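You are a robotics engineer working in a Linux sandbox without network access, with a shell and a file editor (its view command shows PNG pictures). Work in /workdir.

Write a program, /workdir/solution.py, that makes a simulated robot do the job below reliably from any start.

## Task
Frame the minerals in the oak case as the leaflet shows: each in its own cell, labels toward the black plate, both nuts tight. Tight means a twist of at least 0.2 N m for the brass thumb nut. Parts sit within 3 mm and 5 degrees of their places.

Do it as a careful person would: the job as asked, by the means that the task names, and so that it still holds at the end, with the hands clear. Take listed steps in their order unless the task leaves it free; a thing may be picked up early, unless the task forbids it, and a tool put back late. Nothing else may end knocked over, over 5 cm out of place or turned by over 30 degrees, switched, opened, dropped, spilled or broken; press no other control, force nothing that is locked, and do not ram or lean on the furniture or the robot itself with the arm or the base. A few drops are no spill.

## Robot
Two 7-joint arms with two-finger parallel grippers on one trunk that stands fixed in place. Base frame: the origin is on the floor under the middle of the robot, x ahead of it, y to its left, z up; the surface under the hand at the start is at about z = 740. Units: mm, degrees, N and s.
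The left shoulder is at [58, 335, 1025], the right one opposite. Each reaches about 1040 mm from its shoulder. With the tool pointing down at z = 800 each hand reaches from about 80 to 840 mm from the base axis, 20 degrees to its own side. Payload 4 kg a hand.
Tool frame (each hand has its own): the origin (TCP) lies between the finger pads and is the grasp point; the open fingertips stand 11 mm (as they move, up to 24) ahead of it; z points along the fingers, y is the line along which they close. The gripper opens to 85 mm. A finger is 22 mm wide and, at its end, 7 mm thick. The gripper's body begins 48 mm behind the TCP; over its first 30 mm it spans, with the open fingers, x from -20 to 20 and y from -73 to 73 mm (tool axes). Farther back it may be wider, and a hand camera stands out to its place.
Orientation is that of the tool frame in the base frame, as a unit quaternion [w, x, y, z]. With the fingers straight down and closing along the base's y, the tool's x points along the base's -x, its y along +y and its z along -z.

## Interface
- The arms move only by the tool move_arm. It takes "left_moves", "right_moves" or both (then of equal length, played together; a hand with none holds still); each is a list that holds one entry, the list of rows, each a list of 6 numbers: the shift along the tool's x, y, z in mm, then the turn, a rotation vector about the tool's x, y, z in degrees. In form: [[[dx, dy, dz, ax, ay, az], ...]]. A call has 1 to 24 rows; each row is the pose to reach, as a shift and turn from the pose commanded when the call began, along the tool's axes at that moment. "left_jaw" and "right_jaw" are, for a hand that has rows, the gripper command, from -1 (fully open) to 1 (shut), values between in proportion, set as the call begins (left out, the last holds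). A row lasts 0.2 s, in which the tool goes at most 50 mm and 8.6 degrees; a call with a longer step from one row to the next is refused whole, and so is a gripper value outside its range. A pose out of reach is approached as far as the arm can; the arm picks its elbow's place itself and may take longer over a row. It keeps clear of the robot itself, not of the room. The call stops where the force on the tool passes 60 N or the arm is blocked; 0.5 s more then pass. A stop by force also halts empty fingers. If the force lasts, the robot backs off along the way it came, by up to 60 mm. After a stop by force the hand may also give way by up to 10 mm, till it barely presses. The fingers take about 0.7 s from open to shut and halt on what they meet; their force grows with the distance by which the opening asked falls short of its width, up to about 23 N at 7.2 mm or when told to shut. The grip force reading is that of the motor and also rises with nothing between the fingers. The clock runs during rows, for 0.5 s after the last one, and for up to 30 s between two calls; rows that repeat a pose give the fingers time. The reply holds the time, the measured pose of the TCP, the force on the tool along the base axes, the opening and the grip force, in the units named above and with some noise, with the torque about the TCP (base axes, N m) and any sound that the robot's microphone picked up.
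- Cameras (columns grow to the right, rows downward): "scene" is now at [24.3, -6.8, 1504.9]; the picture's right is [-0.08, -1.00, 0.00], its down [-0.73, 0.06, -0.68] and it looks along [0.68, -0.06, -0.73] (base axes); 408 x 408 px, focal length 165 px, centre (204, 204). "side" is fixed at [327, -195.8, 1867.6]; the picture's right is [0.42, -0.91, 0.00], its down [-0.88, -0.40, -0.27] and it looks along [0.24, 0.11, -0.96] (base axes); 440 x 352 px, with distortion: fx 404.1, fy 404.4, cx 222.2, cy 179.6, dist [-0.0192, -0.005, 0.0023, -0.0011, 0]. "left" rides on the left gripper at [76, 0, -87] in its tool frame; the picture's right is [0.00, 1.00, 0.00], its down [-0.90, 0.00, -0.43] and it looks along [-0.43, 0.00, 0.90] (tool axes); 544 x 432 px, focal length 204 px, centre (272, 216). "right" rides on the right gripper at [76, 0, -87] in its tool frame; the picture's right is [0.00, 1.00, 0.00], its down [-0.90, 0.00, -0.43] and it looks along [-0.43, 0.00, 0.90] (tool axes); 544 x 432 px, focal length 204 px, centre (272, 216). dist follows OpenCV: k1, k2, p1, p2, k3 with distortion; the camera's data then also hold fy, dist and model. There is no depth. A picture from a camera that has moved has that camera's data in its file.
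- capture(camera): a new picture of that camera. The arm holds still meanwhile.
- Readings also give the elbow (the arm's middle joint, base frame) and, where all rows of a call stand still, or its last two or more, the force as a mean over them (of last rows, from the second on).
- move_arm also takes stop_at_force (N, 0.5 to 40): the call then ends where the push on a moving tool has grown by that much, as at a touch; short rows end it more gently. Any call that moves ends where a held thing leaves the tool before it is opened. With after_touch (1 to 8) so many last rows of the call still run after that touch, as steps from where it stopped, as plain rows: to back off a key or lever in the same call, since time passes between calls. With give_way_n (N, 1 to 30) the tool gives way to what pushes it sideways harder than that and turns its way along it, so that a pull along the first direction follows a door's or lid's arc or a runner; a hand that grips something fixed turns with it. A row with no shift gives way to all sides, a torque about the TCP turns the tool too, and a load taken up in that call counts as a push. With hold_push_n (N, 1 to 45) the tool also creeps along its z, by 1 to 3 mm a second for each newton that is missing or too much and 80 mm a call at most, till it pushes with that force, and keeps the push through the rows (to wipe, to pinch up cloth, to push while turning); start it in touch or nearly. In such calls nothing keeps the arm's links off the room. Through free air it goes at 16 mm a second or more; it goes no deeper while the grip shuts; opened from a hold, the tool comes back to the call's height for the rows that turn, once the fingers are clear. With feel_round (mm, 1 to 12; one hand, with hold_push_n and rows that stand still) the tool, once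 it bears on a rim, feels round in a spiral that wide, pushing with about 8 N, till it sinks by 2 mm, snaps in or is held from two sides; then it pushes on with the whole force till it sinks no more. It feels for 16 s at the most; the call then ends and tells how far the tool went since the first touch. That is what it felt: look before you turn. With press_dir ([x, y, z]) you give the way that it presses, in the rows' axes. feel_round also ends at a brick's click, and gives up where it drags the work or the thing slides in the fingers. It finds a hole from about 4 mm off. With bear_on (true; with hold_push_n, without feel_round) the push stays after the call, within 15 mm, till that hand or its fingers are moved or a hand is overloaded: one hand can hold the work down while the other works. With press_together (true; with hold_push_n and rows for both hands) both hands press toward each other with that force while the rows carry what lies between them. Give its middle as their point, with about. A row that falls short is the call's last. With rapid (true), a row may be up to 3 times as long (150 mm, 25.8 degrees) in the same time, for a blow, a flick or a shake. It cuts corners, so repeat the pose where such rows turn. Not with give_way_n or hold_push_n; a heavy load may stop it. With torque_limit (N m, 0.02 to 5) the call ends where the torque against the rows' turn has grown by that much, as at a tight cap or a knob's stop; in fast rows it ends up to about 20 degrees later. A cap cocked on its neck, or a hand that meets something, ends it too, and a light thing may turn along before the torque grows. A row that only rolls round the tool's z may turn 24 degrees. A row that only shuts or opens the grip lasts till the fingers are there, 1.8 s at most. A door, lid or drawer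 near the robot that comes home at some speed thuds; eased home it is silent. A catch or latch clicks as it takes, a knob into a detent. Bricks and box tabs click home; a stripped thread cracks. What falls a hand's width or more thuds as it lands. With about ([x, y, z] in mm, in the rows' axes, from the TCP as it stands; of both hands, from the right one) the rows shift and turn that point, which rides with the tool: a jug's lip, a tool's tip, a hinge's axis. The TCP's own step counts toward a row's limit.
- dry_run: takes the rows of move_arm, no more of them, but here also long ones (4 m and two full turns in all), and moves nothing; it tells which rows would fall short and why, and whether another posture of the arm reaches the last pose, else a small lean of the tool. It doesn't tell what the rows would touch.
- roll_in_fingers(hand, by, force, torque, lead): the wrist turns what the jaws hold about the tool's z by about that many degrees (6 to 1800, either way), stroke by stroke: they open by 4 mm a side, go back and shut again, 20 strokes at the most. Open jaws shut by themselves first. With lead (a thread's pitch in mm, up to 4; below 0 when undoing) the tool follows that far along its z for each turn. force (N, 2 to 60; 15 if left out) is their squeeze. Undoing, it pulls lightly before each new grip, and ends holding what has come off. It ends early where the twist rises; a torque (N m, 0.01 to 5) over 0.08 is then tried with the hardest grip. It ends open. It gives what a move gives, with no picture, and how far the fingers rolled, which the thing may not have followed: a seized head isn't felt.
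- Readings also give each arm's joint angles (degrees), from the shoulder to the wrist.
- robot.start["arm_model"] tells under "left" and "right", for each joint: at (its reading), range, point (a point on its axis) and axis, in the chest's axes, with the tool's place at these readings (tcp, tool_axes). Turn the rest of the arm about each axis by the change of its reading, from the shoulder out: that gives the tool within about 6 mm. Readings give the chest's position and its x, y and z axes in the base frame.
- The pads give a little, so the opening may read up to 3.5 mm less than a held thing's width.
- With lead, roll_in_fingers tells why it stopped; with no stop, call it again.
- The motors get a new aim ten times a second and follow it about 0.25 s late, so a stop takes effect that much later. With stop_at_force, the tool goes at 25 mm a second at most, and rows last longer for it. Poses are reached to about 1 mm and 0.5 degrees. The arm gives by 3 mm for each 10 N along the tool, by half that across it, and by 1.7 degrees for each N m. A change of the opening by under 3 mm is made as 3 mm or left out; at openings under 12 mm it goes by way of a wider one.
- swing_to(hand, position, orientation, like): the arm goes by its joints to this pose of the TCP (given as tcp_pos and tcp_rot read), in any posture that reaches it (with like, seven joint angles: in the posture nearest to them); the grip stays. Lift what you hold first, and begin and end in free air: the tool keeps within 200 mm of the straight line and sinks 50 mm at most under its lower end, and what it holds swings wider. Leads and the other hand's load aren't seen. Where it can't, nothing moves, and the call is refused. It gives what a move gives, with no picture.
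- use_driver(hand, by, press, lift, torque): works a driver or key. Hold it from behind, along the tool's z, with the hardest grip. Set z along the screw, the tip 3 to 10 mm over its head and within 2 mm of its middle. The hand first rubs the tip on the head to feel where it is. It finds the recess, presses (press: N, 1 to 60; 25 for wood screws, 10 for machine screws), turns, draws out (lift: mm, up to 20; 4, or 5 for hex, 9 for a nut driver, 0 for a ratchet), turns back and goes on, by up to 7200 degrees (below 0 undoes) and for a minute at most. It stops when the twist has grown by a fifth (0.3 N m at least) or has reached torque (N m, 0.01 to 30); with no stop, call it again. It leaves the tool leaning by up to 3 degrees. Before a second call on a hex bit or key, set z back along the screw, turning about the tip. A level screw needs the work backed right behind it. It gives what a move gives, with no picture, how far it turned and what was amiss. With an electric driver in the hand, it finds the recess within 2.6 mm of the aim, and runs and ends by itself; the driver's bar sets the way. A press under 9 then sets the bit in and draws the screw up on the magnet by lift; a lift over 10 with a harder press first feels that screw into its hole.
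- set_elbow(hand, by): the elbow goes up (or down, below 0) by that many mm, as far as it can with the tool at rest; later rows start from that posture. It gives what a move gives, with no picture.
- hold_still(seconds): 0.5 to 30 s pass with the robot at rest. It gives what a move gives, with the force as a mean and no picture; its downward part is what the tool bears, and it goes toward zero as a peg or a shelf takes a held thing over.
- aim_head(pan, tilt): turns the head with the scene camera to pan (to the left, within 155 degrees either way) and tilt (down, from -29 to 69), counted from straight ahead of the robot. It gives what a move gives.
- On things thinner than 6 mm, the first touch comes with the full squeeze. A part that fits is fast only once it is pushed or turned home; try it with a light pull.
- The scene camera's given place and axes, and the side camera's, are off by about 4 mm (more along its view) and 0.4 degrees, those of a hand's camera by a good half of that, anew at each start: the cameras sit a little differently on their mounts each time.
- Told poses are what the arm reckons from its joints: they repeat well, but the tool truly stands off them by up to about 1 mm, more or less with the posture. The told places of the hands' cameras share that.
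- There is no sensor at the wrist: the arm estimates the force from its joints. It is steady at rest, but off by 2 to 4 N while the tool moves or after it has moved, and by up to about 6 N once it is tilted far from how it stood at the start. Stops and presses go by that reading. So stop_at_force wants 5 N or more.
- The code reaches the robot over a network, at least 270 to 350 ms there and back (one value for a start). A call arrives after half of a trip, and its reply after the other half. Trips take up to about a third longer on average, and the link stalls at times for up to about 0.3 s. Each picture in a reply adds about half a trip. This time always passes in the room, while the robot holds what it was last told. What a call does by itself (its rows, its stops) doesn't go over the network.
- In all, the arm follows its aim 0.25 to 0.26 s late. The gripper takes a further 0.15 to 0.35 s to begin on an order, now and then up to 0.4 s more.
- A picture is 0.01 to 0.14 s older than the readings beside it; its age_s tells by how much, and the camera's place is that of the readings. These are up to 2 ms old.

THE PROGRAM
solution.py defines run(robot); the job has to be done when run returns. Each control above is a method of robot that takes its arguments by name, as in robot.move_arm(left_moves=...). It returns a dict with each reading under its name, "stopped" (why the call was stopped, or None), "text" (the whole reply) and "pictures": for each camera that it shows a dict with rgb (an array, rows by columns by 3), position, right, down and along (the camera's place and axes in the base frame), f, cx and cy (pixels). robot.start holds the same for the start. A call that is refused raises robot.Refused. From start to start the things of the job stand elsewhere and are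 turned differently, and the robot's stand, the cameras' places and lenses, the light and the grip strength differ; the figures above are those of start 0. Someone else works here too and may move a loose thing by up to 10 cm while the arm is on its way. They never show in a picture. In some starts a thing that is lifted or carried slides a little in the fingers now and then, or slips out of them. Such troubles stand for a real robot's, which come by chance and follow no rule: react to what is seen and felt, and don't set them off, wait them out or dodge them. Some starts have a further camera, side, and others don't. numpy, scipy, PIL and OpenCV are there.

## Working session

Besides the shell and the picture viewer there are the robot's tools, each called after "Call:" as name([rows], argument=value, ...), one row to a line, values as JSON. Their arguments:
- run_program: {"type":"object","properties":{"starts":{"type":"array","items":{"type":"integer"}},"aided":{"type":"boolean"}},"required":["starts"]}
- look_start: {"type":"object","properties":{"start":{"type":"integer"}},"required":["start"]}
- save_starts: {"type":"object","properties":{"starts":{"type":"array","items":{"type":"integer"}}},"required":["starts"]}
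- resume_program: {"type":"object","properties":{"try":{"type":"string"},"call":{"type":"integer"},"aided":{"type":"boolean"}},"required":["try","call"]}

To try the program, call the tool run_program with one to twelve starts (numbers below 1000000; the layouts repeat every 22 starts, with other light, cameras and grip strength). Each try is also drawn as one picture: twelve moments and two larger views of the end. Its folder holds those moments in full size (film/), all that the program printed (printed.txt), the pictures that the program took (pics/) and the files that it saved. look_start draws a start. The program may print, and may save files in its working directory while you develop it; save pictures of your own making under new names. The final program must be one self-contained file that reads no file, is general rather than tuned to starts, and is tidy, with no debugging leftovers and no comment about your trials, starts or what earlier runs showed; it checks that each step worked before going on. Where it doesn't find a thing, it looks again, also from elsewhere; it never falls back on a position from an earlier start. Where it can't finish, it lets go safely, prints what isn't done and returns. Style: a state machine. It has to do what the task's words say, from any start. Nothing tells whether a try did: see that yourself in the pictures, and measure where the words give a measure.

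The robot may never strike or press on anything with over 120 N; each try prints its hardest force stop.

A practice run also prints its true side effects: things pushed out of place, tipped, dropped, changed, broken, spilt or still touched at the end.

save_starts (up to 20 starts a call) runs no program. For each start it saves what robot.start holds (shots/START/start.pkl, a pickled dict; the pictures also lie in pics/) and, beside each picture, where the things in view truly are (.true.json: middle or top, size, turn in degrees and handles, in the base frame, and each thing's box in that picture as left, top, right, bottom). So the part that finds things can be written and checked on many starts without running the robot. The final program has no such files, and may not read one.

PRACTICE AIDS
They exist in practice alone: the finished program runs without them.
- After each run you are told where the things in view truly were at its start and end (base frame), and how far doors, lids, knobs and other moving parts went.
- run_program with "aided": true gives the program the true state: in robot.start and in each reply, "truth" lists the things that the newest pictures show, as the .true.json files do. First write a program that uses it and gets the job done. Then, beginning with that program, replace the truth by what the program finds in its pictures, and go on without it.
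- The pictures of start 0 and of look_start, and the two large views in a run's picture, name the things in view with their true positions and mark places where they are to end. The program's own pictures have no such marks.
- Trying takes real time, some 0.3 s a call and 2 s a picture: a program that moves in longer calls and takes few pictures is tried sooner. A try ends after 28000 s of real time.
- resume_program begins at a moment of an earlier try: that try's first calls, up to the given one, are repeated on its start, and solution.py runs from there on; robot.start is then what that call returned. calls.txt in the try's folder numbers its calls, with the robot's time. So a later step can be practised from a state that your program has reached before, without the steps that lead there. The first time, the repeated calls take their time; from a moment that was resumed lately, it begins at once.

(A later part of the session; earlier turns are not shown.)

```bash
cd /workdir && wc -l src/*.py && cat src/a_base.py src/b_edges.py src/c_parts.py
```

```text
   114 src/a_base.py
   307 src/b_edges.py
   149 src/c_parts.py
   200 src/d_arm.py
   135 src/e_find.py
   154 src/e_tumbled.py
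   294 src/f_plan.py
   689 src/g_job.py
  2042 total
"""Frames eight minerals in an oak case, in the leaflet's order: the long divider, the three short
ones, the specimens, the glazed front and the two thumb nuts.

Things are found by fitting edge models to the pictures of the hand cameras. The class Job is
a state machine, which takes each part through

    choose > approach > grasp > lift > carry > align > insert or set_in > release > verify > tick_off
                                                     > start_nut > tighten > tick_off

A part that doesn't go in is drawn out and aimed anew. One that has been moved or has slipped is
looked for again (recover, survey, seek), and first set upright on the board if it has tumbled.
When nothing helps, withdraw puts down what is held, and report tells what isn't done.
"""

import contextlib
import copy
import enum
import functools
import itertools
from collections import namedtuple

import cv2
import numpy as np
from scipy.ndimage import distance_transform_edt
from scipy.optimize import linear_sum_assignment
from scipy.spatial.distance import cdist
from scipy.spatial.transform import Rotation

# ----------------------------------------------------------------------------
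# Poses: 4 x 4 matrices, mm and degrees
# ----------------------------------------------------------------------------

X, Y, Z = np.eye(3)
inv = np.linalg.inv
norm = np.linalg.norm


def pose(x=0.0, y=0.0, z=0.0, rx=0.0, ry=0.0, rz=0.0):
    """A shift and a rotation vector as a matrix."""
    T = np.eye(4)
    T[:3, :3] = Rotation.from_rotvec([rx, ry, rz], degrees=True).as_matrix()
    T[:3, 3] = x, y, z
    return T


def six(T):
    """The inverse of pose()."""
    return np.r_[T[:3, 3], Rotation.from_matrix(T[:3, :3]).as_rotvec(degrees=True)]


def apply(T, points):
    return np.asarray(points, float) @ T[:3, :3].T + T[:3, 3]


def unit(vectors):
    return vectors / (norm(vectors, axis=-1, keepdims=True) + 1e-12)


def yaw_of(T):
    return np.degrees(np.arctan2(T[1, 0], T[0, 0]))


def lean_of(T):
    """The angle between a frame's z axis and the vertical."""
    return np.degrees(np.arccos(np.clip(T[2, 2], -1, 1)))


def wrap(angle, period=360.0):
    return (angle + period / 2) % period - period / 2


def at_height(T, z):
    return raised(T, z - T[2, 3])


def raised(T, height):
    T = T.copy()
    T[2, 3] += height
    return T


def backed(tool, distance):
    """A tool's pose drawn back along its fingers."""
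    return tool @ raised(np.eye(4), -distance)


def frame(axes, origin):
    """The pose with the nearest true rotation to these x, y and z axes."""
    u, _, vt = np.linalg.svd(np.transpose(axes))
    T = pose(*origin)
    T[:3, :3] = u @ vt
    return T


def about(point, turn):
    """A turn (a rotation vector) about a point."""
    T = np.eye(4)
    T[:3, :3] = cv2.Rodrigues(np.radians(np.asarray(turn, float)))[0]
    T[:3, 3] = point - T[:3, :3] @ point
    return T


def gap(A, B):
    """The distance and the angle between two poses."""
    step = six(inv(A) @ B)
    return norm(step[:3]), norm(step[3:])


def way_between(start, end):
    """Poses along the straight way."""
    way = six(inv(start) @ end)
    return [start @ pose(*share * way) for share in np.linspace(0, 1, 9)]


# ----------------------------------------------------------------------------
# Fitting edge models to pictures
# ----------------------------------------------------------------------------

FAINTEST_EDGE = 2.5          # the least change of brightness across an edge
EDGE_NOISE = 0.6             # pixels
LIKELY_FAULTS = np.array([0.2] * 6 + [0.05] + [2, 2, 3.5] + [0.3] * 3)        # of the joints' zeros and the camera's mount
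OAK, BRASS, SLATE, WHITE = (1, 0, -0.5), (0.5, 0.3, -0.8), (-1.6, -0.3, 1.3), (0.2, 0.3, 0.5)
LIGHT, DARK, ANY = (0.4, 0.4, 0.2), (-0.4, -0.4, -0.2), (0, 0, 0)


class Shape:
    """Points on a thing's edges, in its own frame, its long straight edges, and its boxes and panes.

    Each point lies between two faces. Its tint weighs red, green and blue so
    that the first face (for an outline: the whole body) outshines what is next to it;
    with a tint of zero any change of colour counts. A thin thing also has a shape
    for what lies beyond its ends, where its edges must not go on.
    """

    def __init__(self):
        self.rows = np.zeros((0, 13))
        self.beyond = None
        self.lines, self.boxes, self.panes = [], [], []

    def add(self, points, face, side, tint, outline=False):
        parts = [np.broadcast_to(np.asarray(v, float), np.shape(points)) for v in (points, face, side, tint)]
        self.rows = np.r_[self.rows, np.c_[np.hstack(parts), np.full(len(points), outline)]]

    def line(self, a, b, face, side, tint, outline=False, step=2.5, trim=1.2):
        a, b = np.asarray(a, float), np.asarray(b, float)
        length = norm(b - a)
        along = np.linspace(trim, length - trim, max(2, int(length / step)))
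        self.add(a + np.outer(along / length, b - a), face, side, tint, outline)
        if length > 40:
            self.lines += [(a, b), (b, a)]

    def rectangle(self, low, high, z, tint, face=Z, hole=False, **how):
        (x0, y0), (x1, y1), out = low, high, -1 if hole else 1
        for a, b, side in (((x0, y0), (x1, y0), -Y), ((x0, y1), (x1, y1), Y),
                           ((x0, y0), (x0, y1), -X), ((x1, y0), (x1, y1), X)):
            self.line((*a, z), (*b, z), face, out * side, tint, **how)

    def circle(self, centre, radius, tint, face=Z, hole=False, outline=False, count=24):
        angles = np.arange(count) * 2 * np.pi / count
        out = np.c_[np.cos(angles), np.sin(angles), 0 * angles]
        self.add(centre + radius * out, face, -out if hole else out, tint, outline)

    def uprights(self, corners, bottom, top, tint):
        """The outlines at the corners of a prism, which go round against the clock."""
        sides = unit(np.cross(np.roll(corners, -1, 0) - np.array(corners), Z))
        for corner, before, after in zip(corners, np.roll(sides, 1, 0), sides):
            self.line(corner + bottom * Z, corner + top * Z, before, after, tint, outline=True)

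    def add_untinted(self):
        """Lets the outline's edges also count against any colour, and between two faces that both show."""
        points, first, second = np.split(self.rows[self.rows[:, 12] > 0, :9], 3, axis=1)
        self.add(points, first, second, ANY)
        self.add(points, second, first, ANY)

    def box(self, low, high):
        self.boxes.append((low, high))

    def lattice(self, shares):
        """The points at these shares of each box's length, width and height."""
        shares = np.array(list(itertools.product(shares, repeat=3)))
        return np.concatenate([low + shares * (high - low) for low, high in np.array(self.boxes)])

    def corners(self):
        return self.lattice((0, 1))


def facing(rows, eyes):
    """For eyes given in a shape's frame: 1 where an edge point shows with its first face, -1 with its second, else 0."""
    points = rows[:, :3]
    first, second = (eyes @ normals.T - (points * normals).sum(1) for normals in (rows[:, 3:6], rows[:, 6:9]))
    return np.sign(first) * np.where(rows[:, 12], first * second < 0, first > 0.15 * cdist(eyes, points))


def hidden(points, eye, T, boxes):
    """Which points lie behind one of the boxes (given in the frame T) as seen from the eye."""
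    if not len(boxes):
        return np.zeros(len(points), bool)
    boxes, back = np.asarray(boxes, float), inv(T)
    start = apply(back, points)[:, None]
    ray = apply(back, eye) - start
    ray[np.abs(ray) < 1e-9] = 1e-9
    a, b = (boxes[:, 0] - start) / ray, (boxes[:, 1] - start) / ray
    enter, leave = np.minimum(a, b).max(2), np.maximum(a, b).min(2)
    return ((enter < leave) & (leave > 0) & (enter < 1)).any(1)


def wireframe(low, high):
    """Pairs of neighbouring points along the twelve edges of a box."""
    corners = np.array(list(itertools.product(*zip(low, high))))
    edges = [np.linspace(a, b, int(norm(b - a)) + 2) for a, b in itertools.combinations(corners, 2) if sum(a != b) == 1]
    return np.concatenate([np.stack([edge[:-1], edge[1:]], 1) for edge in edges])


def directions(level):
    """Per pixel a direction, of length up to 1, toward the brighter side."""
    slope = np.dstack([cv2.Sobel(level, -1, 1, 0), cv2.Sobel(level, -1, 0, 1)]) / 8
    return slope / np.hypot(norm(slope, axis=2, keepdims=True), 3)


class View:
    """A hand camera's picture, with what reckons the poses of the tool and the camera for it."""

    def __init__(self, picture, reckon, opening):
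        self.rgb = picture["rgb"].astype(np.float32)
        self.smooth = cv2.GaussianBlur(160 * (self.rgb / 160) ** 2.2, (0, 0), 0.7)
        self.slopes, self.blind = {}, np.zeros(self.rgb.shape[:2], bool)
        self.f = picture["f"]
        self.centre = np.array([picture["cx"], picture["cy"]]) - 0.5
        self.reckon, self.opening = reckon, opening
        self.tool, self.camera = reckon()

    def by_hue(self):
        """The same view with its colours as ratios, so that they count as much in the shade."""
        view, logs = copy.copy(self), cv2.GaussianBlur(220 * np.log(self.rgb + 40), (0, 0), 0.7)
        view.smooth = logs + (self.smooth - logs).mean(2, keepdims=True)
        return view

    def without(self, things):
        """The same view, blind where it shows the edges of known things."""
        points = np.concatenate([apply(T, wireframe(low - 0.2, high + 0.2)) for T, boxes in things for low, high in np.array(boxes)])
        pixels = self.project(points[self.sees(points[:, 0], things)])
        columns, rows = np.rint(pixels[:, 0]).astype(int).T
        runs = np.zeros((*self.blind.shape, 2))
        runs[rows, columns] = unit(pixels[:, 1] - pixels[:, 0])
        distance, nearest = distance_transform_edt(~runs.any(2), return_indices=True)
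        slopes = np.stack([cv2.Sobel(self.smooth, -1, 1, 0), cv2.Sobel(self.smooth, -1, 0, 1)], 2)
        along = (slopes * runs[tuple(nearest)][..., None]).sum(2)
        view = copy.copy(self)
        view.slopes, view.blind = {}, (distance < 3.1) & (norm(along, axis=2) < 0.3 * norm(slopes, axis=(2, 3)))
        return view

    def project(self, points):
        local = apply(inv(self.camera), points)
        return self.centre + self.f * local[..., :2] / np.maximum(local[..., 2:], 1e-3)

    def colours(self, pixels):
        """The picture at pixel places of the shape (n, m, 2)."""
        return cv2.remap(self.smooth, pixels.astype(np.float32), None, cv2.INTER_CUBIC,
                         borderMode=cv2.BORDER_REPLICATE)

    def support(self, points, along, tint):
        """How well, from -1 to 1, the picture bears out edges: with more of the tint on their left, and on either side.

        The points and their directions are given in the camera's frame, in the shape (n, 3, m).
        """
        if tint not in self.slopes:
            self.slopes[tint] = directions(cv2.GaussianBlur(220 * np.log(self.rgb + 40) @ np.float32(tint), (0, 0), 1.0))
            self.slopes[tint][self.blind] = 0
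        flat = points[:, :2] / np.maximum(points[:, 2:], 1e-3)
        dx, dy = np.moveaxis(along[:, :2] - flat * along[:, 2:], 1, 0)
        slope = cv2.remap(self.slopes[tint], *np.float32(np.moveaxis(self.f * flat + self.centre[:, None], 1, 0)), cv2.INTER_LINEAR)
        across = (slope[..., 0] * dy - slope[..., 1] * dx) / np.sqrt(dx * dx + dy * dy + 1e-9)
        return across * np.abs(across), 2 * across ** 2 - slope[..., 0] ** 2 - slope[..., 1] ** 2

    def sees(self, points, blockers=(), border=4):
        pixels, size = self.project(points), np.array(self.rgb.shape[1::-1])
        seen = ((pixels > border) & (pixels < size - 1 - border)).all(1)
        columns, rows = np.rint(pixels[seen]).astype(int).T
        seen[seen] = ~self.blind[rows, columns]
        for T, boxes in [*blockers, (self.tool, gripper_boxes(self.opening, margin=2.5))]:
            seen[seen] = ~hidden(points[seen], self.camera[:3, 3], T, boxes)
        return seen

    def shows(self, shape, T, blockers=()):
        """Which edge points of a shape at T are in plain sight."""
        outside = shape.rows[:, :3] + 0.3 * (shape.rows[:, 3:6] + shape.rows[:, 6:9])
        turned, = facing(shape.rows, apply(inv(T), [self.camera[:3, 3]]))
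        return (turned != 0) & self.sees(apply(T, outside), [*blockers, (T, shape.boxes)])


class Match:
    """The places in a view where the edges of a shape, expected at T, show."""

    def __init__(self, view, shape, T, reach, blockers=()):
        rows = shape.rows
        points, face, side, outline = rows[:, :3], rows[:, 3:6], rows[:, 6:9], rows[:, 12] > 0
        use = view.shows(shape, T, blockers)
        self.view, self.expected, self.points = view, int(use.sum()), points[use]
        self.pixels = self.normals = np.zeros((0, 2))
        if not self.expected:
            return
        inward = -(side + face * outline[:, None])[use]
        pixels = view.project(apply(T, self.points))
        along = view.project(apply(T, self.points + 0.1 * np.cross(face, side)[use])) - pixels
        along /= norm(along, axis=1, keepdims=True) + 1e-12
        normals = along[:, ::-1] * [1, -1]
        normals *= np.sign(((view.project(apply(T, self.points + 0.1 * inward)) - pixels) * normals).sum(1))[:, None]
        steps = np.arange(-reach - 1, reach + 1.01, 0.5)
        lines = pixels[:, None] + steps[:, None] * normals[:, None]
        colour = sum(view.colours(lines + k * along[:, None]) for k in (-1, 0, 1)) / 3
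        change, tints = colour[:, 2:] - colour[:, :-2], rows[use, None, 9:12]
        slope = np.where(tints.any(2), (change * tints).sum(2), 0.6 * norm(change, axis=2))
        left, middle, right = slope[:, :-2], slope[:, 1:-1], slope[:, 2:]
        peaks = np.where((middle >= left) & (middle > right), middle, 0)
        best = (peaks / (1 + 0.5 * (steps[2:-2] / reach) ** 2)).argmax(1)
        pick = np.arange(len(best)), best
        offset = steps[2:-2][best] + 0.25 * (left[pick] - right[pick]) / np.minimum(
            left[pick] - 2 * middle[pick] + right[pick], -1e-6)
        found = peaks[pick] > FAINTEST_EDGE
        self.points, self.normals = self.points[found], normals[found]
        self.pixels = (pixels + offset[:, None] * normals)[found]

    def misses(self, T):
        """By how many pixels the shape at T misses each edge."""
        return ((self.view.project(apply(T, self.points)) - self.pixels) * self.normals).sum(1)


def solve(misses, prior, start, scale):
    """Robust least squares of pixel misses and a weighted prior, by Gauss-Newton steps."""
    value = np.array(start, float)
    for _ in range(5):
        miss, held = misses(value), prior(value)
        nudges = value + 1e-3 * np.eye(len(value))
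        weight = 1 / (1 + (miss / scale) ** 2) / EDGE_NOISE
        slopes = np.array([np.r_[(misses(v) - miss) * weight, prior(v) - held] for v in nudges]).T * 1e3
        step = np.linalg.lstsq(slopes, -np.r_[miss * weight, held], rcond=None)[0]
        value += step
        if np.abs(step).max() < 0.01:
            break
    return value


def fit(views, shape, T, spread, reaches=(5, 3, 1.5), blockers=(), centre=(0, 0, 0)):
    """Refines the pose T; spread tells how far it may be shifted, and turned about the centre.

    Returns the pose and the share of the expected edge points that agree with it.
    """
    spread = np.asarray(spread, float)
    basis = np.eye(6)[spread > 0]
    value = np.zeros(len(basis))

    def placed(v):
        step = v @ basis
        return T @ pose(*step[:3]) @ about(np.asarray(centre, float), step[3:])

    for reach in reaches:
        matches = [Match(view, shape, placed(value), reach, blockers) for view in views]
        if sum(len(m.points) for m in matches) < 12:
            return T, 0.0
        value = solve(lambda v: np.concatenate([m.misses(placed(v)) for m in matches]),
                      lambda v: v / spread[spread > 0], value, 0.4 * reach)
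    agree = sum((np.abs(m.misses(placed(value))) < 0.7).sum() for m in matches)
    return placed(value), agree / sum(m.expected for m in matches)


def best_fit(views, shape, T, spread, reaches=(5, 3, 1.5), blockers=()):
    """The best of the fits that begin at T and a little to each side of it."""
    starts = [T, *(T @ pose(*7 * way) for way in (X, -X, Y, -Y))]
    fits = [fit(views, shape, start, spread, reaches, blockers) for start in starts]
    best = max(fits, key=lambda result: result[1])
    return best if best[1] > fits[0][1] + 0.03 else fits[0]


def fingertip(opening):
    """How far the fingertips stand ahead of the TCP."""
    return np.sqrt(57.5 ** 2 - (opening / 2 - 5.7) ** 2) - 33.0


def gripper_boxes(opening, margin=0.0):
    """The palm, the fingers and their links, in the tool frame."""
    tip, half_gap = fingertip(opening), opening / 2
    boxes = [((-38, -38, -140), (38, 38, -62)), ((-22, -25, -62), (22, 25, -50))]
    for half, near, far, bottom, top in ((11, 0, 7, 0, 38), (11, 0, 13, 6, 38), (14, 0, 20, 38, 50), (14, 0, 33, 46, 62),
                                         (20, -0.5 * half_gap, 39, 58, 75), (20, -half_gap, 47, 68, 85),
                                         (20, -half_gap, 62 - 0.7 * half_gap, 80, 110)):
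        for sign in (1, -1):
            ys = sorted((sign * (half_gap + near), sign * min(half_gap + far, 76)))
            boxes.append(((-half, ys[0], tip - top), (half, ys[1], tip - bottom)))
    return np.array(boxes, float) + np.array([-margin, margin])[:, None]


def agreement(views, shape, T):
    """The share of the shape's edge points that the views show where T puts them."""
    matches = [Match(view, shape, T, 1.5) for view in views]
    return sum((np.abs(m.misses(T)) < 0.7).sum() for m in matches) / max(1, sum(m.expected for m in matches))


def calibrate(arms, views, shape, T):
    """Sets the faults of the arms so that all views agree on a level thing near T, and returns its pose."""
    spread = np.r_[10, 10, 10, 5, np.tile(LIKELY_FAULTS, len(arms))]
    value = np.zeros(len(spread))

    def adopt(v):
        for arm, faults in zip(arms, np.split(v[4:], len(arms))):
            arm.faults = faults
        for view in views:
            view.tool, view.camera = view.reckon()
        return T @ pose(*v[:3], rz=v[3])

    def misses(v):
        placed = adopt(v)
        return np.concatenate([match.misses(placed) for match in matches])

    matches = [Match(view, shape, best_fit([view], shape, T, (5, 5, 5, 0.5, 0.5, 2), (10, 7, 5, 3, 1.5))[0], 1.5) for view in views]
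    for reach in (5, 3, 1.5):
        value = solve(misses, lambda v: v / spread, value, reach)
        seen = adopt(value)
        matches = [Match(view, shape, seen, reach) for view in views]
    return adopt(solve(misses, lambda v: v / spread, value, EDGE_NOISE))


# ----------------------------------------------------------------------------
# The kit. The case's frame lies in the middle of its underside, x away from the
# black plate and y to the left; each part's frame lies in its underside too.
# ----------------------------------------------------------------------------

OUTER, INNER = np.array([74.0, 148.0]), np.array([60.0, 122.0])
FLOOR, RIM, STUD_TOP, STUD_Y = 6.0, 46.0, 71.0, 136.0
BLACK_PLATE = ((-75.5, -45, 10), (-74, 45, 38))
SLOT_YS = (-62.0, 0.0, 62.0)
DIVIDER_HEIGHT, LONG_HALF, SHORT_HALF = 22.0, 125.25, 63.25
TILE_HALF, TILE_HEIGHT, STONE_X, STONE_TOP = 27.5, 8.0, 4.0, 37.0
FRONT_HEIGHT, GLASS_TOP = 14.0, 3.0
NUT_RADIUS, NUT_HEIGHT, PITCH = 13.0, 15.0, 1.0
BOARD_THICKNESS = 9.0
BOARD = np.array([(-123, -529, -BOARD_THICKNESS), (390, 529, 0)])
MAT = BOARD + [(4, 4, 0), (-4, -4, 0)]

# In the leaflet's order, with each stone's brightness, redness and blueness (logarithms of ratios).
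STONES = {"amethyst": (0.22, 0.41, 0.53), "pyrite": (-0.08, 0.2, -0.8),
          "malachite": (-0.3, -0.7, -0.39), "rose quartz": (0.6, 0.28, 0.01),
          "jasper": (-0.16, 0.87, -0.17), "lapis": (-0.12, -0.27, 0.56),
          "calcite": (0.63, 0.06, -0.09), "obsidian": (-0.54, 0.06, -0.03)}
CELLS = [(x, y) for x in (31.0, -31.0) for y in (93.0, 31.0, -31.0, -93.0)]


def add_walls(shape, height):
    (x, y), (inner_x, inner_y) = OUTER, INNER + 0.8
    for low, high in (((inner_x, -y), (x, y)), ((-x, -y), (-inner_x, y)),
                      ((-x, inner_y), (x, y)), ((-x, -y), (x, -inner_y))):
        shape.box((*low, 0), (*high, height - 0.1))


def case_shape():
    shape = Shape()
    shape.rectangle(-OUTER, OUTER, RIM, OAK)
    x, y = INNER
    ends = [-y, *(slot + side for slot in SLOT_YS for side in (-2.5, 2.5)), y]
    for sign in (1, -1):
        for a, b in zip(ends[::2], ends[1::2]):
            shape.line((sign * x, a, RIM), (sign * x, b, RIM), Z, -sign * X, OAK)
        for side in (1, -1):
            shape.line((side * 2.5, sign * y, RIM), (side * x, sign * y, RIM), Z, -sign * Y, OAK)
            shape.line((side * 2.5, sign * y, RIM), (side * 2.5, sign * (y + 4), RIM), Z, -side * X, OAK)
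            for slot in SLOT_YS:
                edge = slot + side * 2.5
                shape.line((sign * x, edge, RIM), (sign * (x + 4), edge, RIM), Z, -side * Y, OAK)
        shape.box((-3, sign * STUD_Y - 3, RIM), (3, sign * STUD_Y + 3, STUD_TOP))
    shape.box((*-INNER, 0), (*INNER, FLOOR - 0.5))
    shape.box(*BLACK_PLATE)
    add_walls(shape, RIM)
    return shape


def divider_shape(half, notches=()):
    """A divider along y, known by its white top."""
    shape = Shape()
    shape.beyond = Shape()
    for end, side in itertools.product((1, -1), (1, -1)):
        a, b = ((2 * side, end * (half + more), DIVIDER_HEIGHT) for more in (4, 26))
        shape.beyond.line(a, b, Z, side * X, WHITE)
    ends = [-half, *(notch + side for notch in notches for side in (-3.75, 3.75)), half]
    for a, b in zip(ends[::2], ends[1::2]):
        shape.rectangle((-2, a), (2, b), DIVIDER_HEIGHT, WHITE)
        shape.add([(x, y, DIVIDER_HEIGHT) for x in (-0.3, 0.3) for y in (a, b)], Z, [-Y, Y] * 2, WHITE)
    shape.box((-2, -half, 0), (2, half, DIVIDER_HEIGHT - 0.1))
    return shape


def tile_shape(tint, label=WHITE):
    """A specimen's tile; in a dark cell only its label shows."""
    shape = Shape()
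    corner = np.array([TILE_HALF, TILE_HALF])
    if tint:
        shape.rectangle(-corner, corner, TILE_HEIGHT, tint, outline=True, trim=3)
        shape.rectangle(-corner, corner, 0, tint, face=-Z, outline=True, trim=3)
    shape.rectangle((-25.45, -24.15), (-14.15, 24.15), TILE_HEIGHT, label)
    shape.box((STONE_X - 15, -13, TILE_HEIGHT), (STONE_X + 15, 13, STONE_TOP))
    shape.box((*-corner, 0), (*corner, TILE_HEIGHT - 0.1))
    return shape


def front_shape():
    shape = Shape()
    shape.rectangle(-OUTER, OUTER, FRONT_HEIGHT, OAK)
    shape.rectangle(-INNER, INNER, FRONT_HEIGHT, OAK, hole=True)
    for sign in (1, -1):
        shape.circle((0, sign * STUD_Y, FRONT_HEIGHT), 3.7, OAK, hole=True, count=12)
    add_walls(shape, FRONT_HEIGHT)
    shape.panes = [((*-INNER, 0), (*INNER, GLASS_TOP - 1.5))]
    return shape


def nut_shape():
    shape = Shape()
    shape.circle((0, 0, NUT_HEIGHT), 3, (0.5, 0.5, 0), hole=True)
    shape.circle((0, 0, NUT_HEIGHT), NUT_RADIUS, ANY, count=48)
    for x, y in ((12, 5), (9, 9), (5, 12)):
        shape.box((-x, -y, 4), (x, y, NUT_HEIGHT - 0.1))
    shape.box((-6, -6, 0.1), (6, 6, 4))
    return shape


def lying_divider_shape(half, notches, edge):
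    """A divider with its +x face up; the notches open at the height of that edge."""
    middle, other = DIVIDER_HEIGHT / 2, DIVIDER_HEIGHT - edge
    cuts = [(2, y + side, z) for y in notches for side, z in ((-3, edge), (-2.5, middle), (2.5, middle), (3, edge))]
    corners = np.array([(2, -half, other), (2, -half, edge), *cuts, (2, half, edge), (2, half, other)])[::-1 if edge else 1]
    shape = Shape()
    for a, b in zip(corners, np.roll(corners, -1, 0)):
        shape.line(a, b, X, unit(np.cross(b - a, X)), WHITE)
    shape.box((-2, -half, 0), (1.9, half, DIVIDER_HEIGHT))
    return shape


def tumbled_tile_shape():
    """A tile from any side. Its outline is lost beside the label, and among its like it need not be the darker one."""
    shape = tile_shape(SLATE, LIGHT)
    x, z, outline = shape.rows[:, [0, 2, 12]].T
    shape.rows = shape.rows[(x > -14) | (z == 0) | (outline == 0)]
    shape.uprights(TILE_HALF * np.array([(-1, -1, 0), (1, -1, 0), (1, 1, 0), (-1, 1, 0)]), 0, TILE_HEIGHT, SLATE)
    shape.add_untinted()
    return shape


def tumbled_nut_shape():
    """A nut from any side: its head, its collar and both ends of its hole."""
    shape = Shape()
    for z, radius, face in ((NUT_HEIGHT, NUT_RADIUS, Z), (4, NUT_RADIUS, -Z), (0, 8.7, -Z)):
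        shape.circle((0, 0, z), radius, BRASS, face, outline=True)
    shape.uprights([apply(pose(rz=turn), NUT_RADIUS * X) for turn in range(0, 360, 30)], 4, NUT_HEIGHT, BRASS)
    for z, radius, face in ((NUT_HEIGHT, NUT_RADIUS, Z), (4, NUT_RADIUS, -Z)):
        shape.circle((0, 0, z), radius, ANY, face)
    for z, face in ((NUT_HEIGHT, Z), (0, -Z)):
        shape.circle((0, 0, z), 3, ANY, face, hole=True, count=36)
    shape.boxes = NUT.boxes
    return shape


CASE, FRONT, NUT = case_shape(), front_shape(), nut_shape()
TILE, LABEL = tile_shape(DARK), tile_shape(None)
LONG_DIVIDER, SHORT_DIVIDER = divider_shape(LONG_HALF, SLOT_YS), divider_shape(SHORT_HALF)
LYING_LONG, LYING_SHORT = lying_divider_shape(LONG_HALF, SLOT_YS, DIVIDER_HEIGHT), lying_divider_shape(SHORT_HALF, [0], 0)
TUMBLED_TILE, TUMBLED_NUT = tumbled_tile_shape(), tumbled_nut_shape()
LEAFLET = [((220 + 0.58 * z, -210, z), (500, 210, z + 10)) for z in range(0, 200, 10)]
BESIDE_BOARD = [((-200, y, 0), (500, y + 400, 600)) for y in (-980, 580)]
FEET = {shape: [((-10.5, y - 7, 0), (10.5, y + 7, 8)) for y in (-half, half)]
        for shape, half in ((LONG_DIVIDER, 90), (SHORT_DIVIDER, 40))}
```

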